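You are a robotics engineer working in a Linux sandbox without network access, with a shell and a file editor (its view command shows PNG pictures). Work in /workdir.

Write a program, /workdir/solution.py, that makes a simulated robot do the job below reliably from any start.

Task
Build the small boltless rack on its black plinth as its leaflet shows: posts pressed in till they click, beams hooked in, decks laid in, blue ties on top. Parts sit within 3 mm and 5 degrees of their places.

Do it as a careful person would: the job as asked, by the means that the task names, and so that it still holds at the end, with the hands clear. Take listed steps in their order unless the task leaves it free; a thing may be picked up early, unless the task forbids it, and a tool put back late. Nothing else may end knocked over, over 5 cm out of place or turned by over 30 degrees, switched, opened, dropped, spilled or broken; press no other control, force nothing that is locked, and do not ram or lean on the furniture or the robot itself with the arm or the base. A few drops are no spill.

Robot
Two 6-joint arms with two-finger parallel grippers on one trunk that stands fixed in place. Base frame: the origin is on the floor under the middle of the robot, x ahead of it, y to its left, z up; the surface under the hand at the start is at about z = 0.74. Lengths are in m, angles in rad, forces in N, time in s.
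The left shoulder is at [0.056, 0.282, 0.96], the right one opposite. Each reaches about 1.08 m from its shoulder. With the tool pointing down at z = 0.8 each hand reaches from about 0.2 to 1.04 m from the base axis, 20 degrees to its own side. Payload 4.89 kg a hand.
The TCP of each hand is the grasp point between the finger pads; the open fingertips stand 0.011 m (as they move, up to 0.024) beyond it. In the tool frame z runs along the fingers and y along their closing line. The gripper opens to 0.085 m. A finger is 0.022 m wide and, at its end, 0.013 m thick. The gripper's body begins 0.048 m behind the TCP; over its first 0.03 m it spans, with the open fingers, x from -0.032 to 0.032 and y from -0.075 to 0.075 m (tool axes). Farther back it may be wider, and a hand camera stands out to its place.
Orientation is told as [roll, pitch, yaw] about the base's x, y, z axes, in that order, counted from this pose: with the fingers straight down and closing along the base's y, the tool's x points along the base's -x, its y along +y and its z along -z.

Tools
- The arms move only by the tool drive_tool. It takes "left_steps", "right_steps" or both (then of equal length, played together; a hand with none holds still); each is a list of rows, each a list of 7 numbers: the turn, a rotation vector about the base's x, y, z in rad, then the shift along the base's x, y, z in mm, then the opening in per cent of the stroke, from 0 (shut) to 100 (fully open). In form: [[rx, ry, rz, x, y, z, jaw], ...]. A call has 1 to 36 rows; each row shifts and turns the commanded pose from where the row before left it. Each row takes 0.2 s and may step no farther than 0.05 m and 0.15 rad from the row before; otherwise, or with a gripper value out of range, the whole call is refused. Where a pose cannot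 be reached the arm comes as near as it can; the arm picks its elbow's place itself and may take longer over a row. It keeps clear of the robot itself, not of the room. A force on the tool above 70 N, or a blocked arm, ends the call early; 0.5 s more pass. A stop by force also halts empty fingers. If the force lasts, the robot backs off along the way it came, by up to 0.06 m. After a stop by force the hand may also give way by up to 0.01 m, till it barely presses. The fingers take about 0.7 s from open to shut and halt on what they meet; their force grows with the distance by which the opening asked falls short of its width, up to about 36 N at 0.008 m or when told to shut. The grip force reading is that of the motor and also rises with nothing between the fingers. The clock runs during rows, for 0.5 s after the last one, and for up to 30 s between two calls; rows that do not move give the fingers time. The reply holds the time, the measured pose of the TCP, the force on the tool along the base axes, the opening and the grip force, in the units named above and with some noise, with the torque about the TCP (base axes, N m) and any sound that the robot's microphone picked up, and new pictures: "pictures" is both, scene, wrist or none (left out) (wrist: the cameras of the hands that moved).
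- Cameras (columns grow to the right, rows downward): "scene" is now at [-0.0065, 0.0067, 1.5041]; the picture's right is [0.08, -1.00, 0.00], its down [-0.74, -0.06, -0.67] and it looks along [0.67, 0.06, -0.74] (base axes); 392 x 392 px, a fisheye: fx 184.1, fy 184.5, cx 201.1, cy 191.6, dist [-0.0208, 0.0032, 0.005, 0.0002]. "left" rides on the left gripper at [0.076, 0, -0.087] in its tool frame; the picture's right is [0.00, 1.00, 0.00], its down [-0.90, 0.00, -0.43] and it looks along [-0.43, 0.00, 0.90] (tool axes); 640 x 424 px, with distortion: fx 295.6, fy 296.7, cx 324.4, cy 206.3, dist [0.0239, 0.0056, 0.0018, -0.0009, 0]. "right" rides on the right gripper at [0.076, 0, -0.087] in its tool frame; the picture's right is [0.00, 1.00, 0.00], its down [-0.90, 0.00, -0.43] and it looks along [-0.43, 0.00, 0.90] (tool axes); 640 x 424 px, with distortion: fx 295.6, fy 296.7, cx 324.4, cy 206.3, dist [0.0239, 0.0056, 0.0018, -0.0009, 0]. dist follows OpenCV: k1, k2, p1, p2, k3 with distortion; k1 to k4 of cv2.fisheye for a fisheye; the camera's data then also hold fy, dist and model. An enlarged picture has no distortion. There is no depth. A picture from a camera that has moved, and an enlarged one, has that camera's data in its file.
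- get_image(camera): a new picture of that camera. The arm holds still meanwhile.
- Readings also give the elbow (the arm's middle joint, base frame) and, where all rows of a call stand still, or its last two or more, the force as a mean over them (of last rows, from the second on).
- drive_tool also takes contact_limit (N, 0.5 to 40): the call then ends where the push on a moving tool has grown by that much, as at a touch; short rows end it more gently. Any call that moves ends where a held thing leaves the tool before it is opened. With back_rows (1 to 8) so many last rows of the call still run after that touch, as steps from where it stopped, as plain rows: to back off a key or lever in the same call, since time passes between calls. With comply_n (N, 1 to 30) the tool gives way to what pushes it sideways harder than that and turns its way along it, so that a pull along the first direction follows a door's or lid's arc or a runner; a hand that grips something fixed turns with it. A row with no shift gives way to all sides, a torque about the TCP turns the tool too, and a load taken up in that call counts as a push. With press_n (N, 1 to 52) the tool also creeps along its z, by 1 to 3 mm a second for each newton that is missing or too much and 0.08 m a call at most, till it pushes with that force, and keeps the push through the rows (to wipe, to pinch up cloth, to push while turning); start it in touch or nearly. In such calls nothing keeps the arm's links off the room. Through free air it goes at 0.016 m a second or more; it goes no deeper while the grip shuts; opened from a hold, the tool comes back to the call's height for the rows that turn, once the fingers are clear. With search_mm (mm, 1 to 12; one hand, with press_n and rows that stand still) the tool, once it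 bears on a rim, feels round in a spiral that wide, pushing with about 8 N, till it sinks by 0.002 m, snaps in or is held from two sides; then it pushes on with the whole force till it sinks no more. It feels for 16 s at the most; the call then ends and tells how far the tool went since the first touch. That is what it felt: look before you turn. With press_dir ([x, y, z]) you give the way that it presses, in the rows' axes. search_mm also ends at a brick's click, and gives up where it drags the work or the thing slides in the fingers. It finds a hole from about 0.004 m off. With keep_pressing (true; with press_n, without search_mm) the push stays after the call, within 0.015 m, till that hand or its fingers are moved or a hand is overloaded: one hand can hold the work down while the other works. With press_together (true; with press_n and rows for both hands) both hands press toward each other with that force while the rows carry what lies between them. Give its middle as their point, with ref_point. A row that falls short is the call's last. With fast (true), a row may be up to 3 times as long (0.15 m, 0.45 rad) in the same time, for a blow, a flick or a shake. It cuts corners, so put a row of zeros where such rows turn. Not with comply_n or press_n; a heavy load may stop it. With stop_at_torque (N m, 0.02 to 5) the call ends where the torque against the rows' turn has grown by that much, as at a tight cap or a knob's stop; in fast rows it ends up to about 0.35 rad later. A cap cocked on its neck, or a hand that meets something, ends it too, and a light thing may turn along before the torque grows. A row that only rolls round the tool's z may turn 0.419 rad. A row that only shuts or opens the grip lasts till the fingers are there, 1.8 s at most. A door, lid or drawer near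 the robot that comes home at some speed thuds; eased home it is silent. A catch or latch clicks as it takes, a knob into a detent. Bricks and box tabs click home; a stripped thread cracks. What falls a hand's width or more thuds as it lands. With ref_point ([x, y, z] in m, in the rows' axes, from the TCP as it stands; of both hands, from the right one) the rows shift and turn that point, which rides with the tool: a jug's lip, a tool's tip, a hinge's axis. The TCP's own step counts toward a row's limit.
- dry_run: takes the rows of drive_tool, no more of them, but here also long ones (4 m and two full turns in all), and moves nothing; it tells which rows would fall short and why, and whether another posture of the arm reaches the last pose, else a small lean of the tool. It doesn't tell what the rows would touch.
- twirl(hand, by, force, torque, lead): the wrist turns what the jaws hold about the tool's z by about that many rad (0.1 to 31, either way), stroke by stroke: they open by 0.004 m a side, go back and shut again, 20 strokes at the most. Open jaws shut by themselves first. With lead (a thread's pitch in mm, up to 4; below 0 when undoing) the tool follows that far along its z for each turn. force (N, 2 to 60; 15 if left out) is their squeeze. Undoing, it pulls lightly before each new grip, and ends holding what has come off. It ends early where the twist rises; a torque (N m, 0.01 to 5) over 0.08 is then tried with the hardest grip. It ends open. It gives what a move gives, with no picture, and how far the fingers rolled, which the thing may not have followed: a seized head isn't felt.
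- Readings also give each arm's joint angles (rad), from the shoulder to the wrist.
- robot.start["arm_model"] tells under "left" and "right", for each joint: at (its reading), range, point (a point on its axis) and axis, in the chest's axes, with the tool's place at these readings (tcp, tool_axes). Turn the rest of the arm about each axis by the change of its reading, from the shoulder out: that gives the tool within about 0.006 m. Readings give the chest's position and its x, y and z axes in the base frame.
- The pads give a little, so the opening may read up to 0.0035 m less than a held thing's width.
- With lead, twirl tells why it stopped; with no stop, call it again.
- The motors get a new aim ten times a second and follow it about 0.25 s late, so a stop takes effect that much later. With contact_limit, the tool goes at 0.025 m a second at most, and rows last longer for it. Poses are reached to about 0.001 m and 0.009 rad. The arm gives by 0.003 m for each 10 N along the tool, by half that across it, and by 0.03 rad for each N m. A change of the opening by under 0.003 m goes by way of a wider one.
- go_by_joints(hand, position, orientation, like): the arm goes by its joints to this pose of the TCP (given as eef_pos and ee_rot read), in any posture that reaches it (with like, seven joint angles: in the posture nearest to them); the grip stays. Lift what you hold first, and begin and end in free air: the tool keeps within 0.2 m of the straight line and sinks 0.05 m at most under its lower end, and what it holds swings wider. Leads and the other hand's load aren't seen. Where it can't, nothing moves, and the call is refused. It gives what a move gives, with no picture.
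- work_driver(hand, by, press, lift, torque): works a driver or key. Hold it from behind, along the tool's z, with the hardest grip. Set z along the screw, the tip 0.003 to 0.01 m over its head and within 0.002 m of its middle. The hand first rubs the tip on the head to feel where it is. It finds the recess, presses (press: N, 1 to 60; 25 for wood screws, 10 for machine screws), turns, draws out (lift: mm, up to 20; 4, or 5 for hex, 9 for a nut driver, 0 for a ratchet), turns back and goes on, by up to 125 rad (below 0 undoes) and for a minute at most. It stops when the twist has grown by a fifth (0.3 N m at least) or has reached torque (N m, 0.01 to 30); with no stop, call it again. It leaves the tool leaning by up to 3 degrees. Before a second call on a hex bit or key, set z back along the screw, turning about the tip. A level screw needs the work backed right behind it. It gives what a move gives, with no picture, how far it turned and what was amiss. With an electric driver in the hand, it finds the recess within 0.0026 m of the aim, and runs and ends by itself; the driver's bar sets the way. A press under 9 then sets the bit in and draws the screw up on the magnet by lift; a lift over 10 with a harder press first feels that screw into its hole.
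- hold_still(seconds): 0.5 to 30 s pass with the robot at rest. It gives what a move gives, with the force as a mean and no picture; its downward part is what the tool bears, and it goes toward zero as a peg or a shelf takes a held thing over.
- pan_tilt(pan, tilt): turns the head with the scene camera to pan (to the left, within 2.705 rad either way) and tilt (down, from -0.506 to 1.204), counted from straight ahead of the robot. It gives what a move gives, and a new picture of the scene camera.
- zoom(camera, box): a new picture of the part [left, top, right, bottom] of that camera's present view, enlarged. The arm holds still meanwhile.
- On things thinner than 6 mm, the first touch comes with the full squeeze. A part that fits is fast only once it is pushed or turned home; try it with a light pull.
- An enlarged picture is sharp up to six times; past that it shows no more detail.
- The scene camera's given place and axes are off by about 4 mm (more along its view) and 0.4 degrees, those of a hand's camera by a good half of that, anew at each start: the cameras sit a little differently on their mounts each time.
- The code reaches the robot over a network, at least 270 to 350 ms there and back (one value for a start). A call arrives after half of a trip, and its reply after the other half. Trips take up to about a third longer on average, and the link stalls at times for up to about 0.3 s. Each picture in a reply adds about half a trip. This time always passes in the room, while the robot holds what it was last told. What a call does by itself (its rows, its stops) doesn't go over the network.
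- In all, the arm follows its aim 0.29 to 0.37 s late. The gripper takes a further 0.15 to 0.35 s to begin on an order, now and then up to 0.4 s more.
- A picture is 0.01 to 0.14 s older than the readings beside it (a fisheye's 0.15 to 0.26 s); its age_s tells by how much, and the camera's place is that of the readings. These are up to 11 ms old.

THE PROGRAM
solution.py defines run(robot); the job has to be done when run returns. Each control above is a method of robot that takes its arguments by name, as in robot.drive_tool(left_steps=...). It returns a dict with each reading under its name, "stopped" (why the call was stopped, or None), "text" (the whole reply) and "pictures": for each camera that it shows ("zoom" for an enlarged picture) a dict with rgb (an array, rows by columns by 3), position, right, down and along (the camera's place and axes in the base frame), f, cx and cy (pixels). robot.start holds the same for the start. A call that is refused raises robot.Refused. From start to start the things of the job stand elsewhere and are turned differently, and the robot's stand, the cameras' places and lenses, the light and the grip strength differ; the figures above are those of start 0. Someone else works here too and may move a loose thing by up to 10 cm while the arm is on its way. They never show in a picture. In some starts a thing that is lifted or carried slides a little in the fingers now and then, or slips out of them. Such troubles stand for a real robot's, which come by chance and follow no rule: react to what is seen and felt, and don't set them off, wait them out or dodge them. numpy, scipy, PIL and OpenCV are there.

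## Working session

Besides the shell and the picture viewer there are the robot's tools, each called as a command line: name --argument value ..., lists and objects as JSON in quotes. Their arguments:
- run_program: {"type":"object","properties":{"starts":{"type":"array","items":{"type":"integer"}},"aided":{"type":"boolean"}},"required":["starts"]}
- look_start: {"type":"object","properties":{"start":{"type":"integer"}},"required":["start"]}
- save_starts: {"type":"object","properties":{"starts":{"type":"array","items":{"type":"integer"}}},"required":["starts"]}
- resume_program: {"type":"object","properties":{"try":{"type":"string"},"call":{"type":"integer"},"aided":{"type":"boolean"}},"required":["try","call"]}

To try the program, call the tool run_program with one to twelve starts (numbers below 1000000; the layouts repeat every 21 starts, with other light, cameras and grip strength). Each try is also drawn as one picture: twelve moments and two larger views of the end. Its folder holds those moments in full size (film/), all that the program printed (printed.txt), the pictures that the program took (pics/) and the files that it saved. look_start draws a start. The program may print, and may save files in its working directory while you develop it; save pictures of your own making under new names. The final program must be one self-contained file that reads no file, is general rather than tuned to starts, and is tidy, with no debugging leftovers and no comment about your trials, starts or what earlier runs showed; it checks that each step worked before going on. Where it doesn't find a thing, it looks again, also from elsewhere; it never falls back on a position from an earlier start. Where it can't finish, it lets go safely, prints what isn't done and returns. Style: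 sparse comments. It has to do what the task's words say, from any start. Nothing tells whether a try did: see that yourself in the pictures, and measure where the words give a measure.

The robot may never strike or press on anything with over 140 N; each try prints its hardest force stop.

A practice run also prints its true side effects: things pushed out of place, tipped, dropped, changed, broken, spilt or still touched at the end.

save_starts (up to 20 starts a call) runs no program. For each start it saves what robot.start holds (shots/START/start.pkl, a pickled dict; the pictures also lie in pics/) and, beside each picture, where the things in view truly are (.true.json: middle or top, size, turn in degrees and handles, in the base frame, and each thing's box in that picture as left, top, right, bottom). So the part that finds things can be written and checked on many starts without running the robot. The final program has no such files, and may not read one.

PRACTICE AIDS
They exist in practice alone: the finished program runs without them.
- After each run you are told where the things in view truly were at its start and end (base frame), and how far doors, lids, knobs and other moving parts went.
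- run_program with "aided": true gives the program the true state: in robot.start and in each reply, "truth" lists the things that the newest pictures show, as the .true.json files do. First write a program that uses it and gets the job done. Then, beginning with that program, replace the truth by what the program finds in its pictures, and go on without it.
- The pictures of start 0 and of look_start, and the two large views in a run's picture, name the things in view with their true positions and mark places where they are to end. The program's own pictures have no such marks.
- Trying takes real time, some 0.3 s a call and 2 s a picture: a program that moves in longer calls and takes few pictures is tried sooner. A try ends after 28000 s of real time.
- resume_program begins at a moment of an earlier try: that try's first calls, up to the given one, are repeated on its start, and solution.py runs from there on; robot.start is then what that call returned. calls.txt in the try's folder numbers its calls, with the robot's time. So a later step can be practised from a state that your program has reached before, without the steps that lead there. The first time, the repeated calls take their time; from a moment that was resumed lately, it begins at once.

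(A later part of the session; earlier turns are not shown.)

```bash
cd /workdir; cat src/10_geom.py src/20_shapes.py src/30_vision.py
```

```text
"""Builds the small boltless rack on its plinth, as its leaflet shows."""
import copy
import itertools
from collections import Counter, namedtuple
from contextlib import suppress
from types import SimpleNamespace

import cv2
import numpy as np
from scipy import ndimage
from scipy.optimize import linear_sum_assignment
from scipy.sparse.csgraph import dijkstra
from scipy.spatial.distance import cdist
from scipy.spatial.transform import Rotation

MM = 1e-3
DEG = np.pi / 180
X, Y, Z = np.eye(3)
HANDS = ('left', 'right')


# ---------------------------------------------------------------- poses

def pose(position=(0, 0, 0), rotation=np.eye(3)):
    T = np.zeros(np.broadcast_shapes(np.shape(position)[:-1], np.shape(rotation)[:-2]) + (4, 4))
    T[..., :3, :3], T[..., :3, 3], T[..., 3, 3] = rotation, position, 1
    return T


def turn(vector):
    return Rotation.from_rotvec(vector).as_matrix()


def turn_of(R):
    return Rotation.from_matrix(R).as_rotvec()


def inverse(T):
    back = np.swapaxes(T[..., :3, :3], -1, -2)
    return pose(-(back @ T[..., :3, 3:])[..., 0], back)


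def apply(T, points):
    return points @ np.swapaxes(T[..., :3, :3], -1, -2) + (T[:3, 3] if T.ndim == 2 else T[..., None, :3, 3])


def shifted(T, by):
    return pose(T[..., :3, 3] + by, T[..., :3, :3])


def turned(T, vector, about):
    R = turn(vector)
    return pose(about - R @ about, R) @ T


def unit(v):
    return v / np.maximum(np.linalg.norm(v, axis=-1, keepdims=True), 1e-12)


def heading(v):
    return np.arctan2(v[1], v[0])


def dot(a, b):
    return np.sum(a * b, -1)


def flat_pose(x, y, z, yaw):
    return pose((x, y, z), turn(Z * yaw))


def gap(A, B):
    """Distance and angle between two poses."""
    return np.linalg.norm(A[:3, 3] - B[:3, 3]), np.linalg.norm(turn_of(A[:3, :3].T @ B[:3, :3]))


def between(A, B, step=4 * MM):
    """Poses on the straight way from A to B, without A."""
    shift, spin = B[:3, 3] - A[:3, 3], turn_of(B[:3, :3] @ A[:3, :3].T)
    count = max(1, int(np.ceil(max(np.linalg.norm(shift), 0.2 * np.linalg.norm(spin)) / step)))
    shares = np.arange(1, count + 1)[:, None] / count
    return pose(A[:3, 3] + shares * shift, turn(shares * spin) @ A[:3, :3])

# ---------------------------------------------------------------- shapes

def box(x, y, z, rounding=0.0):
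    """A box in mm; a single number stands for a size centred on zero."""
    spans = [(-s / 2, s / 2) if np.isscalar(s) else sorted(s) for s in (x, y, z)]
    return np.r_[np.array(spans).T.ravel(), rounding] * MM


class Shape:
    """A union of boxes, with sample points along its real edges."""

    def __init__(self, boxes, spacing=3.0, colours=0):
        self.boxes = boxes = np.c_[np.array(boxes)[:, :7], np.broadcast_to(colours, len(boxes))]
        self.low, self.high = boxes[:, :3], boxes[:, 3:6]
        self.middle = (self.low.min(0) + self.high.max(0)) / 2
        self.half = self.high.max(0) - self.middle
        self.radius = np.linalg.norm(self.half)
        rows = []
        for b, axis, s1, s2 in itertools.product(boxes, range(3), (-1, 1), (-1, 1)):
            t, n1, n2 = np.roll(np.eye(3), -axis, 0) * [[1], [s1], [s2]]
            half = (b[3:6] - b[:3]) / 2
            length = 2 * half[axis] - 2.4 * MM
            count = int(np.ceil(length / (spacing * MM)))
            for along in ((np.arange(count) + 0.5) / max(count, 1) - 0.5) * length:
                rows.append(np.r_[b[:3] + half + half * (n1 + n2) + t * along, t, n1, n2, b[6:]])
        rows = np.array(rows)
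        p, n1, n2 = rows[:, :3], rows[:, 6:9], rows[:, 9:12]
        covered = [self.distance(p + 0.1 * MM * n) < 0 for n in (n1 - n2, n2 - n1, n1 + n2)]
        rows = rows[~np.any(covered, 0)]
        self.points, self.tangent, self.side1, self.side2 = np.split(rows[:, :12], 4, 1)
        self.rounding, self.colours = rows[:, 12:13], rows[:, 13].astype(int)

    def distance(self, points):
        q = np.maximum(self.low - points[..., None, :], points[..., None, :] - self.high)
        return (np.linalg.norm(np.maximum(q, 0), axis=-1) + np.minimum(q.max(-1), 0)).min(-1)

    def hides(self, eye, points, grow=0.0):
        """Which points lie behind this shape as seen from the eye."""
        ray = points - eye
        ray = np.where(np.abs(ray) < 1e-9, 1e-9, ray)[:, None, :]
        a, b = (self.low - grow - eye) / ray, (self.high + grow - eye) / ray
        enter, leave = np.minimum(a, b).max(-1), np.maximum(a, b).min(-1)
        return ((enter < leave) & (enter < 1) & (leave > 0)).any(1)


SIGNS = (-1, 1)
TABLE_Z = 0.74
POST_LENGTH = 205 * MM
POCKET_TOPS = (94, 164)
SOCKET_X, SOCKET_Y = 110, 52
PLINTH_TOP, SOCKET_TOP = 16, 38

BOXES = {
    'plinth': [box(260, 140, (4, PLINTH_TOP), 1.2)] +
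              [box((sx * SOCKET_X - 11.3, sx * SOCKET_X + 11.3), (sy * SOCKET_Y - 13.3, sy * SOCKET_Y + 13.3),
                   (PLINTH_TOP, SOCKET_TOP), 0.3) for sx in SIGNS for sy in SIGNS],
    'post': [box(16, 20, (0, 205), 1.4)] +
            [box((s * 8, s * 17.4), 13.6, (top - 17.5, top), 0.3) for s in SIGNS for top in POCKET_TOPS],
    'beam': [box(203, 10, (13, 27), 0.8)] + [box((s * 95.5, s * 101.5), 8, (0, 13), 0.8) for s in SIGNS],
    'deck': [box(180, 114, (8, 11), 0.4), box(172, 92, (0, 8), 1.5), box(4, 100, (11, 35), 1.0)],
    'tie': [box(22, 130, (12, 21), 1.0)] + [box(21.5, (s * 39, s * 64.8), (0, 12), 0.3) for s in SIGNS],
}
KINDS = list(BOXES)
SHAPES = {kind: Shape(BOXES[kind], 3.5, i) for i, kind in enumerate(KINDS)}


class Part:
    def __init__(self, kind, T):
        self.kind, self.shape, self.pose = kind, SHAPES[kind], T
        self.shunned = 0.0

    @property
    def middle(self):
        return apply(self.pose, self.shape.middle)

    @property
    def solid(self):
        return self.shape, self.pose


def fingertip(width):
    """How far the fingertips stand beyond the TCP at this opening."""
    return np.sqrt(0.0575 ** 2 - (width / 2 - 0.0057) ** 2) - 0.033


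def hand_outline(width):
    """Boxes in the tool frame that cover what the hand hides from a camera."""
    w, tip = width / MM / 2, fingertip(width) / MM
    boxes = [box(76, 76, (-250, -62)), box(40, 60, (-62, -46))]
    for s in SIGNS:
        boxes += [box(23, (s * (w - 0.3), s * (w + 8.5)), (tip - 39, tip + 0.5)),
                  box(19, (s * (w + 2), s * (w + 15)), (tip - 45, tip - 4)),
                  box(30, (s * (w + 2), s * (w + 33)), (tip - 60, tip - 34)),
                  box(40, (s * min(w + 1, 8), s * (w + 17)), (-90, tip - 42)),
                  box(30, (s * 50, s * 76), (-90, -22))]
    return Shape(boxes, 1e3)


# ---------------------------------------------------------------- pictures and model fitting

CAMERA_IN_TOOL = pose((0.0757, 0.0, -0.087), turn(-0.4452 * Y) @ turn(90 * DEG * Z))


class Camera:
    """Holds how a camera sits on its mount, compared with its given place."""

    def __init__(self, place_error, turn_error):
        self.error = self.expected = np.zeros(6)
        self.spread = np.repeat([turn_error, place_error], 3)
        self.table_tone, self.settled = None, False

    def settle(self):
        self.expected, self.spread, self.settled = self.error, np.repeat([0.0006, 0.0003], 3), True

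    @property
    def correction(self):
        return pose(self.error[3:], turn(self.error[:3]))


def given_pose(picture):
    axes = np.c_[picture['right'], picture['down'], picture['along']]
    return pose(picture['position'], Rotation.from_matrix(axes).as_matrix())


def ramp(value, zero, one):
    return np.clip((value - zero) / (one - zero), 0, 1)


def tones(rgb):
    logs = np.log(rgb + 4)
    return np.stack([logs[..., 0] - logs[..., 1], logs[..., 2] - logs[..., 1], logs.mean(-1)], -1)


class View:
    def __init__(self, picture, camera, screens=(), balls=np.zeros((0, 4))):
        self.camera, self.screens, self.balls = camera, list(screens), balls
        self.given = given_pose(picture)
        self.focal = np.array([picture['f'], picture.get('fy', picture['f'])])
        self.centre = np.array([picture['cx'], picture['cy']])
        self.lens = picture.get('dist', np.zeros(4))
        self.fisheye = picture.get('model') == 'fisheye'
        self.rgb = np.asarray(picture['rgb'], np.float32)
        self.size = np.array(self.rgb.shape[1::-1])
        self.slopes, self.colours = {}, None

    @property
    def pose(self):
        return self.given @ self.camera.correction

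    def project(self, points):
        """Pixels of points in the base frame, and which of them are in the picture."""
        q = apply(inverse(self.pose), points)
        x, y = np.moveaxis(q[..., :2] / np.maximum(q[..., 2:], 1e-3), -1, 0)
        r2, k = x * x + y * y, self.lens
        if self.fisheye:
            a = np.arctan(np.sqrt(r2))
            scale = a * np.polyval(np.r_[k[3::-1], 1], a * a) / np.sqrt(r2 + 1e-12)
            x, y = x * scale, y * scale
        else:
            scale = 1 + k[0] * r2 + k[1] * r2 * r2
            x, y = (x * scale + 2 * k[2] * x * y + k[3] * (r2 + 2 * x * x),
                    y * scale + 2 * k[3] * x * y + k[2] * (r2 + 2 * y * y))
        uv = np.stack([x, y], -1) * self.focal + self.centre
        return uv, (q[..., 2] > 0.02) & np.all((uv > 2) & (uv < self.size - 3), -1)

    def hidden(self, points, others=()):
        eye = self.pose[:3, 3]
        centres, radii = self.balls[:, :3] - eye, self.balls[:, 3]
        along = unit(points - eye) @ centres.T
        mask = ((dot(centres, centres) - along ** 2 < radii ** 2) & (along > 0) &
                (along < np.linalg.norm(points - eye, axis=1)[:, None])).any(1)
        for shape, T in self.screens + [(p.shape, p.pose) for p in others]:
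            back = inverse(T)
            e, q = apply(back, eye), apply(back, points)
            ray = q - e
            t = np.clip(ray @ (shape.middle - e) / np.sum(ray * ray, 1), 0, 1)
            near = np.linalg.norm(e + t[:, None] * ray - shape.middle, axis=1) < shape.radius
            mask[near] |= shape.hides(e, q[near])
        return mask

    def likeness(self, uv):
        """How much these pixels look like each kind of part and, last, like the table."""
        if self.colours is None:
            red, blue, light = np.moveaxis(tones(cv2.GaussianBlur(self.rgb, (0, 0), 0.7)) - self.camera.table_tone, -1, 0)
            grey = ramp(blue - red, 0.03, 0.1) * ramp(blue - red, 0.5, 0.35)
            cool = grey * ramp(blue - red, 0.07, 0.15)
            self.colours = np.dstack([cool * ramp(light, -0.4, -0.6),
                                      grey * ramp(light, 0.35, 0.05) * ramp(light, -1.4, -0.6),
                                      ramp(red, 0.33, 0.45),
                                      cool * ramp(light, -0.6, -0.35),
                                      ramp(blue, 0.25, 0.4) * ramp(blue + 0.6 * red, 0.12, 0.25),
                                      ramp(np.hypot(red, blue), 0.08, 0.04) * ramp(light, -0.8, -0.5)]).astype(np.float32)
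        u, v = np.moveaxis(np.clip(uv + 0.5, 0, self.size - 1).astype(int), -1, 0)
        return self.colours[v, u]

    def edge_strength(self, uv, normal, blur):
        """Contrast across the given directions, less the contrast along them."""
        if blur not in self.slopes:
            smooth = cv2.GaussianBlur(self.rgb, (0, 0), blur)
            light = cv2.GaussianBlur(self.rgb.mean(2), (0, 0), 8 * blur + 4)[..., None] + 25
            self.slopes[blur] = [cv2.Scharr(smooth, -1, *d, scale=np.hypot(blur, 0.8) / 32) / light
                                 for d in ((1, 0), (0, 1))]
        gx, gy = (sample(g, uv) for g in self.slopes[blur])
        nx, ny = normal[..., :1], normal[..., 1:]
        return np.linalg.norm(gx * nx + gy * ny, axis=-1) - 0.7 * np.linalg.norm(gy * nx - gx * ny, axis=-1)


def sample(image, uv):
    flat = uv.reshape(-1, 2).astype(np.float32)
    padded = np.resize(flat, (len(flat) // 512 + 1, 512, 2))
    values = cv2.remap(image, padded, None, cv2.INTER_LINEAR, borderMode=cv2.BORDER_REPLICATE)
    return values.reshape((-1,) + image.shape[2:])[:len(flat)].reshape(uv.shape[:-1] + image.shape[2:])


class Edges:
    """The edge points of a part that a view shows, with their pixels and outward pixel normals."""

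    def __init__(self, view, part, others):
        shape, T = part.solid
        eye = apply(inverse(T), view.pose[:3, 3])
        sight = unit(eye - shape.points)
        facing = np.array([dot(sight, shape.side1), dot(sight, shape.side2)])
        outline = facing.min(0) < 0.08
        corner = unit(shape.side1 + shape.side2)
        across = unit(np.cross(shape.tangent, sight))
        across *= np.where(dot(across, corner) < 0, -1, 1)[:, None]
        points = apply(T, shape.points + shape.rounding * (np.where(outline[:, None], across, corner) - shape.side1 - shape.side2))
        uv, keep = view.project(points)
        keep &= (facing.max(0) > 0.08) & (np.abs(dot(sight, shape.tangent)) < 0.97)
        keep[keep] = ~shape.hides(eye, (shape.points + 0.3 * MM * corner)[keep])
        keep[keep] = ~view.hidden(points[keep], [p for p in others if p is not part])
        self.view, self.points, self.uv = view, points[keep], uv[keep]
        self.outline, self.colours = outline[keep], shape.colours[keep]
        along, out = view.project(self.points + MM * np.array([shape.tangent, across])[:, keep] @ T[:3, :3].T)[0] - self.uv
        normal = unit(along)[:, ::-1] * [1, -1]
        self.normal = normal * np.where(dot(normal, out) < 0, -1, 1)[:, None]

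    def search(self, reach):
        """Looks across each edge point, up to reach (m); gives pixel offsets, their trust and the search width."""
        view, normal, rows = self.view, self.normal[:, None], np.arange(len(self.uv))
        scale = view.focal[0] / apply(inverse(view.pose), self.points)[:, 2]
        width = np.clip(reach * scale, 1.5, 40)
        blur = float(np.clip(2.0 ** np.round(np.log2(np.median(width) / 6)), 0.5, 4))
        steps = np.linspace(-1, 1, 25)
        probes = self.uv[:, None] + (width[:, None] * steps)[..., None] * normal
        strength = view.edge_strength(probes, normal, blur)
        aside = normal * np.maximum(1.5 * MM * scale, 1.6)[:, None, None]
        inner, outer = (view.likeness(probes + s * aside)[rows, :, self.colours] for s in SIGNS)
        fitting = np.where(self.outline[:, None], 0.15 + 0.85 * inner * (1 - 0.5 * outer), 0.15 + 0.25 * np.minimum(inner, outer))
        mid = strength[:, 1:-1]
        peaks = (mid >= strength[:, :-2]) & (mid > strength[:, 2:]) & (mid > 0)
        merit = np.where(peaks, np.sqrt(np.abs(mid)) * (fitting * np.exp(-1.5 * steps ** 2))[:, 1:-1], 0)
        best = merit.argmax(1) + 1
        a, b, c = (strength[rows, best + k] for k in (-1, 0, 1))
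        fine = np.clip(0.5 * (a - c) / np.minimum(a - 2 * b + c, -1e-9), -0.5, 0.5)
        trust = np.where(merit.max(1) > 0, b * b / (b * b + 0.02 ** 2), 0) * fitting[rows, best]
        return (steps[best] + fine / 12) * width, trust, width


def fit(parts, views, reaches, freedom, others=(), cameras=()):
    """Moves the parts (and corrects the cameras) till their edges lie on those in the views.

    freedom(part) gives how far each may turn about and shift along the base's axes, or a 6x6 stiffness.
    """
    count = 6 * (len(parts) + len(cameras))
    moved = np.zeros(count)
    stiffness = np.zeros((count, count))
    for i, spread in enumerate([freedom(p) for p in parts] + [c.spread for c in cameras]):
        stiffness[6 * i:6 * i + 6, 6 * i:6 * i + 6] = spread if np.ndim(spread) == 2 else np.diag(1 / spread ** 2)
    moved[6 * len(parts):] = np.ravel([c.error - c.expected for c in cameras])
    for reach in reaches:
        rows, offsets, trusts, widths = [], [], [], []
        for view, (i, part) in itertools.product(views, enumerate(parts)):
            edges = Edges(view, part, {*parts, *others})
            if len(edges.uv) < 5:
                continue
            offset, trust, width = edges.search(reach * MM)
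            T, points, normal = view.pose, edges.points, edges.normal
            q = apply(inverse(T), points)
            pull = np.c_[normal, -np.sum(normal * q[:, :2], 1) / q[:, 2]] * view.focal[0] / q[:, 2:]
            push = pull @ T[:3, :3].T
            J = np.zeros((len(q), count))
            J[:, 6 * i:6 * i + 6] = np.c_[np.cross(points - part.middle, push), push]
            if view.camera in cameras:
                k = 6 * (len(parts) + list(cameras).index(view.camera))
                J[:, k:k + 6] = -np.c_[np.cross(q, pull), pull]
            noise = np.hypot(1.0, 0.5 * MM * view.focal[0] / q[:, 2])
            rows.append(J)
            offsets.append(offset)
            trusts.append(trust / noise ** 2)
            widths.append(width)
        if not rows:
            return
        J, offset, trust, width = (np.concatenate(v) for v in (rows, offsets, trusts, widths))
        step = np.zeros(count)
        for tolerance in (0.8, 0.45, 0.3):
            weight = trust / (1 + ((offset - J @ step) / (tolerance * width)) ** 2) ** 2
            step = np.linalg.solve((J.T * weight) @ J + stiffness, (J.T * weight) @ offset - stiffness @ moved)
        moved += step
        for part, s in zip(parts, step.reshape(-1, 6)):
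            part.pose = shifted(turned(part.pose, s[:3], part.middle), s[3:])
        for camera, s in zip(cameras, step.reshape(-1, 6)[len(parts):]):
            camera.error = camera.error + s


def edge_support(part, views, others=()):
    """The share of the part's visible edges that the views bear out, and how many points that rests on."""
    good = total = 0.0
    for view in views:
        edges = Edges(view, part, others)
        if len(edges.uv) >= 5:
            offset, trust, width = edges.search(1.5 * MM)
            good += np.sum(trust * np.exp(-(offset / (0.55 * width)) ** 2))
            total += np.where(edges.outline, 1, 0.4).sum()
    return good / max(total, 1e-9), total


def free(_):
    return np.repeat([0.3, 0.03], 3)


def level(_):
    return np.array([1e-5, 1e-5, 0.3, 0.03, 0.03, 0.003])


def snug(_):
    return np.repeat([0.01, 0.003], 3)


def on_table(_):
    return np.array([1e-5, 1e-5, 0.1, 0.01, 0.01, 1e-4])


def pinched(part, tool):
    """Stiffness for a part between the pads: it may slide and swivel in their plane."""
    R = tool[:3, :3].T
    to_tool = np.block([[R, np.zeros((3, 3))], [R @ np.cross(tool[:3, 3] - part.middle, np.eye(3)), R]])
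    return to_tool.T @ np.diag(1 / np.array([0.01, 0.06, 0.01, 0.004, 0.0007, 0.004]) ** 2) @ to_tool
```

```bash
cd /workdir; cat src/40_body.py src/50_grasps.py src/60_robot.py
```

```text
# ---------------------------------------------------------------- reach, clearance and paths

TOOL_DOWN = np.diag([-1.0, 1.0, -1.0])
UPPER_ARM, FOREARM, WRIST_ASIDE, WRIST_LINK, TOOL_LENGTH = 0.425, 0.392, 0.134, 0.1, 0.242
LINK_RADII = np.array([0.06] * 4 + [0.065] + [0.047] * 6 + [0.058] * 2 + [0.056] * 3 + [0.05] * 2)
CLUTTER_Z = TABLE_Z + 0.045
FAR = 0.06


def linkage(side, T):
    """For tool poses: the reach to spare (below zero: not reached), the last joint's heading, the links' balls."""
    base = np.array([0.06, 0.42 * side, 0.96])
    x, z = T[:, :3, 0], T[:, :3, 2]
    wrist = T[:, :3, 3] - TOOL_LENGTH * z
    out = np.hypot(*(wrist - base).T[:2])
    swing = heading((wrist - base).T) + side * np.arcsin(np.minimum(WRIST_ASIDE / out, 1))
    ahead = np.stack([np.cos(swing), np.sin(swing), 0 * swing], 1)
    inward = -side * np.cross(Z, ahead)
    link = unit(np.cross(z, -side * inward))
    knee = wrist - WRIST_LINK * link
    joint = knee - WRIST_ASIDE * inward
    span = np.linalg.norm(joint - base, axis=1)
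    rise = np.arcsin((joint - base)[:, 2] / span) + np.arccos(
        np.clip((UPPER_ARM ** 2 + span ** 2 - FOREARM ** 2) / (2 * UPPER_ARM * span), -1, 1))
    elbow = base + UPPER_ARM * (np.cos(rise)[:, None] * ahead + np.sin(rise)[:, None] * Z)
    roll = np.arctan2(dot(np.cross(link, x), z), -dot(link, x))
    spare = np.min([UPPER_ARM + FOREARM - span, 0.3 * (2.98 - np.abs(roll)), out - 0.24, dot(joint - base, ahead) - 0.15,
                    0.3 * (0.92 - np.abs(dot(z, inward))), 0.3 * (0.75 + dot(z, ahead)), 0.3 * (0.4 - z[:, 2])], 0)
    balls = [base + t * (elbow - base) + 0.138 * inward for t in (0.4, 0.6, 0.8, 1)] + [elbow]
    balls += [elbow + t * (joint - elbow) for t in np.arange(1, 7) / 7] + [joint - 0.015 * inward, joint + 0.06 * inward]
    balls += [knee - 0.022 * link, knee + 0.04 * link, wrist - 0.022 * z, wrist + 0.03 * z, wrist + 0.07 * z]
    return spare, swing + roll, np.stack(balls, 1)


def hand_balls(width):
    """Balls (x, y, z, radius) in the tool frame that fill the hand."""
    w, tip = width / MM / 2, fingertip(width) / MM
    knuckle = np.array([w + 25.5, tip - 51])
    crank = np.array([55.2, -63.5]) + np.array([6.9, -23.8]) * width / 0.085
    balls = [(0, 0, -80, 32), (0, 0, -92, 40), (0, 0, -120, 41), (0, 0, -145, 41),
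             (84, 0, -96, 25), (55, 0, -122, 20), (-40, 0, -98, 25)]
    for sx, sy in itertools.product(SIGNS, SIGNS):
        balls += [(4.5 * sx, sy * (w + 6.5), tip - back, 6.5) for back in (6.5, 16, 26, 36)]
        balls += [(8 * sx, sy * (w + out), tip - 3, 3) for out in (3, 8)]
        balls += [(4 * sx, sy * y, z, 11) for y, z in ((w + 15, tip - 40), knuckle, (knuckle + crank) / 2, crank)]
        balls += [(9 * sx, sy * (w / 2 + 10), tip / 2 - 61, 12)]
    return np.array(balls) * MM


def distance_to(things, points, radii):
    """The least gap between each row of balls and the things, given as (shape, pose) or as balls."""
    least = np.full(points.shape[:-1], FAR)
    radii = np.broadcast_to(radii, least.shape)
    for thing in things:
        if isinstance(thing, tuple):
            shape, T = thing
            local = apply(inverse(T), points.reshape(-1, 3)).reshape(points.shape)
            near = (np.abs(local - shape.middle) - shape.half).max(-1) < radii + FAR
            gaps = shape.distance(local[near])
        else:
            low, high = (thing[:, :3] - thing[:, 3:]).min(0), (thing[:, :3] + thing[:, 3:]).max(0)
            near = np.maximum(low - points, points - high).max(-1) < radii + FAR
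            gaps = (cdist(points[near], thing[:, :3]) - thing[:, 3]).min(1)
        least[near] = np.minimum(least[near], gaps - radii[near])
    return least.min(-1)


class Body:
    """An arm with its fingers at some opening, perhaps with a load given as (shape, pose in the tool)."""

    def __init__(self, side, width, load=None):
        self.side, self.hand = side, hand_balls(width)
        if load:
            points = apply(load[1], load[0].points[::3])
            self.hand = np.r_[self.hand, np.c_[points, 0 * points[:, 0]]]
        self.radii = np.r_[self.hand[:, 3], LINK_RADII]

    def balls(self, T):
        return np.c_[np.r_[apply(T, self.hand[:, :3]), linkage(self.side, T[None])[2][0]], self.radii]

    def room(self, T, solids, zones=()):
        """For each tool pose: the gap to the solids and table, the gap to the zones of clutter, the spare reach."""
        spare, _, links = linkage(self.side, T)
        hand = apply(T, self.hand[:, :3])
        points = np.concatenate([hand, links], 1)
        lowest = (points[..., 2] - self.radii).min(1)
        own = np.linalg.norm(hand[:, 4:5] - links[:, 7:13], axis=2).min(1) - 0.085
        return np.c_[np.min([distance_to(solids, points, self.radii), lowest - TABLE_Z, own], 0),
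                     np.minimum(distance_to(zones, points, self.radii), lowest - CLUTTER_Z), spare]


def coordinates(side, T):
    """Place, tilt and unwound spin of a tool pose; straight lines in these suit the wrist."""
    axis = np.cross(-Z, T[:3, 2])
    tilt = unit(axis) * np.arctan2(np.linalg.norm(axis), -T[2, 2])
    spin = heading((turn(-tilt) @ T[:3, :3] @ TOOL_DOWN)[:, 0])
    spin += 2 * np.pi * np.round((linkage(side, T[None])[1][0] - spin) / (2 * np.pi))
    return np.r_[T[:3, 3], tilt[:2], spin]


def poses_at(c):
    return pose(c[:, :3], turn(c[:, 3:] * [1, 1, 0]) @ turn(c[:, 3:] * Z) @ TOOL_DOWN)


class PathFinder:
    """Grows trees of straight moves from both ends till they meet; the margin wanted tapers off near the ends."""

    SCALE = np.array([1, 1, 1, 0.2, 0.2, 0.12])

    def __init__(self, body, start, goal, solids, zones):
        self.room = lambda c: body.room(poses_at(c), solids, zones)
        self.ends = np.array([coordinates(body.side, T) for T in (start, goal)])
        self.end_room, self.wanted = self.room(self.ends), 0.0

    def length(self, move):
        return np.linalg.norm(move * self.SCALE, axis=-1)

    def line(self, a, b):
        return np.linspace(a, b, 2 + int(self.length(b - a) / 0.007))

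    def advance(self, a, b):
        """The last free point on the line from a to b."""
        c = self.line(a, b)
        for stride in (6, 1):
            away = self.length(c[::stride, None] - self.ends)[..., None]
            need = (self.end_room - 1.5 * MM + away * [4 * self.wanted, 0.2, 0.05]).min(1)
            tight = (self.room(c[::stride]) < np.minimum(need, [self.wanted, 0.015, 0.008])).any(1)
            if tight.any():
                c = c[:max(1, (tight.argmax() - 1) * stride + 1)]
        return c[-1]

    def joined(self, a, b):
        return self.length(self.advance(a, b) - b) < 1e-9

    def grow(self, tree, rng):
        """Adds a branch: one that backs out of a tight place, or one toward a random pose."""
        if rng.random() < 0.6:
            route = tree[int(len(tree) * rng.random() ** 2)]
            ways = np.array([Z, -poses_at(route[-1][None])[0, :3, 2], -X, rng.normal(size=3)])
            shift = rng.uniform(0, 0.2, 4) * (rng.random(4) < [0.6, 0.3, 0.3, 0.2]) @ ways
            target = route[-1] + np.r_[shift, rng.normal(size=3) * 0.3 * (rng.random(3) < 0.25)]
        else:
            target = self.ends[0] + rng.random(6) * (self.ends[1] - self.ends[0])
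            target += (rng.normal(size=6) + [-0.5, 0, 1.2, 0, 0, 0]) * [0.08, 0.08, 0.08, 0.2, 0.2, 0.25]
            route = min(tree, key=lambda r: self.length(r[-1] - target))
        point = self.advance(route[-1], target)
        return route + [point] if self.length(point - route[-1]) > 0.01 else None

    def route(self, tries, rng):
        trees = [[[end]] for end in self.ends]
        if self.joined(*self.ends):
            return self.ends
        for i in range(tries):
            own, other = trees[i % 2], trees[1 - i % 2]
            branch = self.grow(own, rng)
            if branch:
                own.append(branch)
                nearest = min(other, key=lambda r: self.length(r[-1] - branch[-1]))
                if self.joined(nearest[-1], branch[-1]):
                    return (branch + nearest[::-1])[::1 - 2 * (i % 2)]
        return None

    def straighten(self, route):
        points = np.concatenate([self.line(a, b)[:-1:5] for a, b in zip(route, route[1:])] + [route[-1:]])
        kept, i = [points[0]], 0
        while i < len(points) - 1:
            i = next(j for j in range(len(points) - 1, i, -1) if j == i + 1 or self.joined(points[i], points[j]))
            kept.append(points[i])
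        return kept

    def paced(self, a, b):
        c = self.line(a, b)
        pace = np.clip(0.7 * ndimage.minimum_filter1d(self.room(c)[:, 0], 5), 0.006, 0.03)
        time = np.r_[0, np.cumsum(self.length((c[1] - c[0]) * [1, 1, 1, 1.3, 1.3, 2]) / pace[1:])]
        ticks = np.r_[np.linspace(0, time[-1], 2 + int(time[-1]))[1:], time[-1]]
        return a + np.outer(np.interp(ticks, time, np.linspace(0, 1, len(c))), b - a)

    def path(self, rng):
        """Tool poses from start to goal, spaced closer where there is less room; None if there is no way."""
        for self.wanted, tries in ((0.03, 100), (0.016, 400), (0.008, 1200)):
            route = self.route(tries, rng)
            if route is not None:
                route = self.straighten(self.straighten(route)[::-1])[::-1]
                return poses_at(np.concatenate([self.paced(a, b) for a, b in zip(route, route[1:])]))
        return None


# ---------------------------------------------------------------- grasps and places

JAW_ROOM = 13 * MM
BACK_OFF = 40 * MM
LIFT = 28 * MM
HALF_TURN = pose(rotation=turn(np.pi * Z))

Way = namedtuple('Way', 'poses cost jaw_room', defaults=(0, JAW_ROOM))


class Grasps:
    """All the ways to hold one kind of part: tool poses in its frame, widths, costs."""

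    def __init__(self, kind, families):
        found = []
        for closing, width, straight, points, angles, family_cost in families:
            shut = hand_balls((width + 1) * MM)
            for (point, point_cost), angle, spin in itertools.product(points, angles, SIGNS):
                z = turn(closing * angle * DEG) @ straight
                R = np.c_[np.cross(spin * closing, z), spin * closing, z]
                for depth, depth_cost in ((11, 0), (7, 0.25), (3.5, 0.7)):
                    G = pose(np.array(point) * MM + z * (depth * MM - fingertip(width * MM)), R)
                    shaken = shifted(G, 2.5 * MM * np.array([0 * z, z, R[:, 0], -R[:, 0]]))
                    if distance_to([(SHAPES[kind], np.eye(4))], apply(shaken, shut[:, :3]), shut[:, 3]).min() > 0:
                        found.append((G, width * MM, family_cost + point_cost + depth_cost))
        self.poses, self.widths, self.costs = (np.array(v) for v in zip(*found))


def spots(axis, base, offsets, scale):
    return [(np.array(base) + axis * s, (s / scale) ** 2) for s in offsets]


AROUND = range(-180, 180, 15)
UPRIGHT = (-55, -45, -36, -28, -20, -10, 0, 10, 20, 28, 36, 45, 55)
POST_SPOTS = [((0, 0, 188), 0), ((0, 0, 120), 0.3), ((0, 0, 50), 1.0), ((0, 0, 17), 1.2)]
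GRASPS = {
    'post': Grasps('post', [(X, 16, -Z, POST_SPOTS, AROUND, 0), (Y, 20, -Z, POST_SPOTS, AROUND, 0.1)]),
    'beam': Grasps('beam', [(Y, 10, -Z, spots(X, (0, 0, 20), range(-66, 67, 22), 50), UPRIGHT, 0),
                            (Y, 10, Z, spots(X, (0, 0, 20), (-45, 0, 45), 90), (-30, 0, 30), 1),
                            *[(Z, 14, s * Y, spots(X, (0, 0, 20), (-50, -25, 0, 25, 50), 90), (-40, -20, 0, 20, 40), 1)
                              for s in SIGNS]]),
    'deck': Grasps('deck', [(X, 4, -Z, spots(Y, (0, 0, 26), (-32, -16, 0, 16, 32), 30), UPRIGHT, 0)]),
    'tie': Grasps('tie', [(X, 22, -Z, spots(Y, (0, 0, 16), (-44, -22, 0, 22, 44), 35), UPRIGHT, 0),
                          (X, 22, Z, spots(Y, (0, 0, 14), (-25, 0, 25), 60), (-30, 0, 30), 1),
                          *[(Z, 9, s * X, spots(Y, (0, 0, 16.5), (-20, 0, 20), 60), (-30, 0, 30), 1) for s in SIGNS]]),
}


def pushers(point):
    """Tool poses in which the lowest edge of the shut fingers lies on the point."""
    R = np.array([turn(tilt * DEG * axis) @ turn(spin * DEG * Z) @ TOOL_DOWN
                  for spin in range(0, 360, 90) for axis in (X, Y) for tilt in range(-45, 46, 15)])
    balls = hand_balls(0)
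    bottoms = apply(pose(rotation=R), balls[:, :3]) - balls[:, 3:] * Z
    lowest = bottoms[..., 2:] < bottoms[..., 2:].min(1, keepdims=True) + 0.3 * MM
    return SimpleNamespace(poses=pose(point - (bottoms * lowest).sum(1) / lowest.sum(1), R), widths=np.zeros(len(R)))


class Slot:
    """A part's place in the plinth's frame (y away from the robot) and its way in, as offsets in mm."""

    def __init__(self, name, kind, place, way):
        self.name, self.kind = f'{name} {kind}', kind
        self.pose, self.way = pose(np.array(place) * MM), np.array(way) * MM

    def behind(self, other):
        return self.pose[0, 3] == other.pose[0, 3] and self.pose[1, 3] > other.pose[1, 3]


def rack_steps():
    """The leaflet's steps in order."""
    ends, rows = (('left', -SOCKET_X), ('right', SOCKET_X)), (('far', SOCKET_Y), ('near', -SOCKET_Y))
    steps = [[Slot(f'{row} {end}', 'post', (x, y, PLINTH_TOP), [(0, -8, 44), (0, 0, 28)]) for row, y in rows for end, x in ends]]
    for tier, top, heights in zip(('lower', 'upper'), POCKET_TOPS, ((112, 70, 14), (44, 14))):
        steps.append([Slot(f'{tier} {row}', 'beam', (0, y, PLINTH_TOP + top - 13), [(0, -40, 24), (0, -20, 20), (0, 0, 18)])
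                      for row, y in rows])
        steps.append([Slot(tier, 'deck', (0, 0, PLINTH_TOP + top + 6), np.outer(heights, Z))])
    return steps + [[Slot(end, 'tie', (x, 0, PLINTH_TOP + 193), [(0, 0, 32), (0, 0, 17)]) for end, x in ends]]


def rate(side, grasps, way, solids, zones):
    """The cost of each grasp for letting go or taking hold at the way's first pose and carrying along the rest."""
    at = way.poses[0] @ grasps.poses
    poses = np.array([at, shifted(at, -BACK_OFF / 2 * at[:, :3, 2]), shifted(at, -BACK_OFF * at[:, :3, 2])] +
                     [T @ grasps.poses for T in way.poses[1:]])
    spare, _, links = linkage(side, poses.reshape(-1, 4, 4))
    spare, bulk = spare.reshape(len(poses), -1).min(0), hand_balls(0)[:7]
    above = np.c_[apply(at, bulk[:, :3])[..., 2] - bulk[:, 3], links[:len(at), :, 2] - LINK_RADII].min(1) - CLUTTER_Z
    gaps = np.where((spare > 3 * MM) & (above > -0.02), FAR, -1)
    for width, (i, T) in itertools.product(np.unique(grasps.widths), enumerate(poses)):
        left = np.flatnonzero((gaps > MM) & (grasps.widths == width))
        if len(left):
            body = Body(side, width + way.jaw_room * (i < 3))
            gaps[left] = np.minimum(gaps[left], body.room(T[left], solids)[:, 0])
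            above[left] = np.minimum(above[left], distance_to(zones, apply(T[left], bulk[:, :3]), bulk[:, 3]))
    cost = (2 * np.clip(1 - spare / 0.025, 0, 1) ** 2 + 3 * np.clip(1 - gaps / 0.011, 0, 1) ** 2 +
            np.clip(1 - above / 0.01, 0, 6) + 1 + at[:, 2, 2] + 0.15 * (1 + at[:, 0, 0]))
    return np.where(gaps > MM, cost, np.inf)


def best_rates(side, grasps, ways, solids, zones):
    """For each grasp the least cost over the ways, and the way that has it."""
    costs = np.full((len(ways), len(grasps.costs)), np.inf)
    for i, way in enumerate(ways):
        if np.min(costs + grasps.costs) + 2.5 > way.cost:
            costs[i] = rate(side, grasps, way, solids, zones) + way.cost
    return costs.min(0), [ways[i] for i in costs.argmin(0)]


def ways_out(part):
    """Ways to lift a part; a slim one may also turn a little as the fingers shut."""
    twists = [0]
    if part.kind != 'deck' and part.pose[2, 2] > 0.99 and part.pose[2, 3] < TABLE_Z + 4 * MM:
        twists += [s * a for a in (8, 16, 26) for s in SIGNS]
    axis, about = (part.pose[:3, 0], apply(part.pose, 20 * MM * Z)) if part.kind == 'beam' else (Z, part.middle)
    poses = [turned(part.pose, axis * a * DEG, about) for a in twists]
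    return [Way([T, shifted(T, LIFT * Z)], abs(a) * 0.3, JAW_ROOM + abs(a) * 0.4 * MM) for T, a in zip(poses, twists)]


def ways_in(slot, plinth):
    """Ways into a slot, from the seat backwards; a beam at the end of the reach may go in leaning."""
    ways = []
    for lean, flip in itertools.product((0, 4, 8, 12) if slot.kind == 'beam' else (0,), (np.eye(4), HALF_TURN)):
        seat = slot.pose @ turned(np.eye(4), X * lean * DEG, 8 * MM * Z) @ flip
        ways.append(Way([plinth @ shifted(seat, by) for by in (0 * Z, *slot.way[::-1])], lean * 0.3))
    return ways


BACKDROP = Shape([box((-110, 380), (150, 400), (0, 110)), box((-110, 380), (185, 400), (0, 280)),
                  box(2400, (340, 500), (0, 1200))], 1e3)


# ---------------------------------------------------------------- the robot

STROKE = 0.085


class Trouble(Exception):
    """A step did not go as planned."""


class Arm:
    def __init__(self, rig, name):
        self.rig, self.name, self.side = rig, name, 1 if name == 'left' else -1
        self.camera = Camera(0.0025, 0.004)
        self.wide = View(rig.reply['pictures'][name], self.camera)
        self.bias = np.zeros((2, 3))
        self.learn_bias(rig.reply['pictures'][name], 1)
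        self.aim, self.opening = self.tool, STROKE
        self.load = self.held = None
        self.trail = []

    def reading(self, what):
        return np.array(self.rig.reply[f'{self.name}_{what}'])

    @property
    def tool(self):
        R = Rotation.from_euler('xyz', self.reading('ee_rot')).as_matrix() @ TOOL_DOWN
        return pose(self.reading('eef_pos') + self.bias[0], turn(self.bias[1]) @ R)

    @property
    def width(self):
        return float(np.clip(self.reading('grip_width'), 0, STROKE))

    @property
    def force(self):
        known = f'{self.name}_mean force' in self.rig.reply
        return self.reading('mean force' if known else 'contact_force')

    @property
    def body(self):
        return Body(self.side, self.width, self.load and (self.load.shape, self.held))

    def learn_bias(self, picture, share):
        """Ties the readings to the frame in which the pictures are given."""
        seen, read = given_pose(picture) @ inverse(CAMERA_IN_TOOL), self.tool
        self.bias += share * np.array([seen[:3, 3] - read[:3, 3], turn_of(seen[:3, :3] @ read[:3, :3].T)])

    def send(self, steps, still=0, **options):
        """Plays rows of (turn, shift); gives the reason if they were cut short."""
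        rows = [[*map(float, s[:3]), *map(float, s[3:] / MM), 100 * self.opening / STROKE]
                for s in [*steps, *np.zeros((still, 6))]]
        for i in range(0, len(rows), 36):
            self.rig.call('drive_tool', **{f'{self.name}_steps': rows[i:i + 36]}, **options)
            if self.load:
                self.load.pose = self.tool @ self.held
            if self.rig.reply['stopped']:
                self.aim = self.tool
                return self.rig.reply['stopped']
        return None

    def follow(self, poses, **options):
        steps = [np.r_[turn_of(B[:3, :3] @ A[:3, :3].T), B[:3, 3] - A[:3, 3]] for A, B in zip([self.aim, *poses], poses)]
        self.aim = poses[-1]
        return self.send(steps, **options)

    def slide(self, goal, step=8 * MM, **options):
        return self.follow(between(self.aim, goal, step), **options)

    def trim(self, point, tolerance=0.9 * MM):
        """Takes out what the arm is off its aim, judged at a point given in the tool frame."""
        for _ in range(3):
            tool = self.tool
            spin = turn_of(self.aim[:3, :3] @ tool[:3, :3].T)
            shift = apply(self.aim, point) - apply(tool, point)
            if np.linalg.norm(shift) > 0.012 or np.linalg.norm(spin) > 0.06:
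                self.aim = tool
                raise Trouble(f'the {self.name} arm fell short of its aim')
            if np.linalg.norm(shift) < tolerance and np.linalg.norm(spin) < 6 * tolerance:
                return
            self.send([0.7 * np.r_[spin, self.aim[:3, 3] - tool[:3, 3]]], still=1)

    def set_jaws(self, opening):
        self.opening = float(np.clip(opening, 0, STROKE))
        self.send([], still=2)

    def look(self):
        self.send([], still=1, pictures='wrist')
        picture = self.rig.reply['pictures'][self.name]
        self.learn_bias(picture, 0.6)
        return self.rig.view(picture, self)


class Rig:
    """The robot with its newest readings."""

    def __init__(self, robot):
        self.robot, self.reply, self.heard = robot, robot.start, ''
        self.arms = [Arm(self, name) for name in HANDS]
        self.head = Camera(0.005, 0.007)
        self.cameras = [self.head] + [arm.camera for arm in self.arms]
        self.scene = self.view(robot.start['pictures']['scene'])

    def call(self, tool, **arguments):
        try:
            reply = getattr(self.robot, tool)(**arguments)
        except self.robot.Refused as refusal:
            raise Trouble(f'{tool} was refused: {refusal}') from None
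        if 'left_eef_pos' in reply:
            self.reply = reply
        self.heard += ''.join(line for line in reply['text'].split('\n') if 'heard' in line or 'leant on' in line)
        return reply

    def other(self, arm):
        return self.arms[arm is self.arms[0]]

    def view(self, picture, owner=None):
        """Wraps a picture together with the parts of the robot that may block it."""
        screens = [(hand_outline(arm.width), arm.tool) for arm in self.arms]
        balls = [Body(arm.side, arm.width).balls(arm.tool) for arm in self.arms if arm is not owner]
        balls = np.concatenate([b[b[:, 3] > 0.015] for b in balls])
        return View(picture, owner.camera if owner else self.head, screens, balls)

    def turn_head(self, target):
        sight = target - self.scene.pose[:3, 3]
        reply = self.call('pan_tilt', pan=float(heading(sight)), tilt=float(np.arccos(np.hypot(*unit(sight)[:2]))))
        self.scene = self.view(reply['pictures']['scene'])
        return self.scene

    def zoom(self, points, owner=None):
        """An enlarged picture round the points, from the head or from a hand; None if they are out of its sight."""
        wide = copy.copy(self.scene if owner is None else owner.wide)
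        if owner:
            wide.given = owner.tool @ CAMERA_IN_TOOL
        uv, inside = wide.project(points)
        if inside.mean() < 0.5:
            return None
        low, high = uv[inside].min(0), uv[inside].max(0)
        half = wide.size / 2 * np.clip(np.max((high - low) / wide.size), 1 / 6, 0.8)
        centre = np.clip((low + high) / 2, half, wide.size - half)
        frame = [int(v) for v in np.r_[centre - half, centre + half]]
        return self.view(self.call('zoom', camera=owner.name if owner else 'scene', box=frame)['pictures']['zoom'], owner)
```

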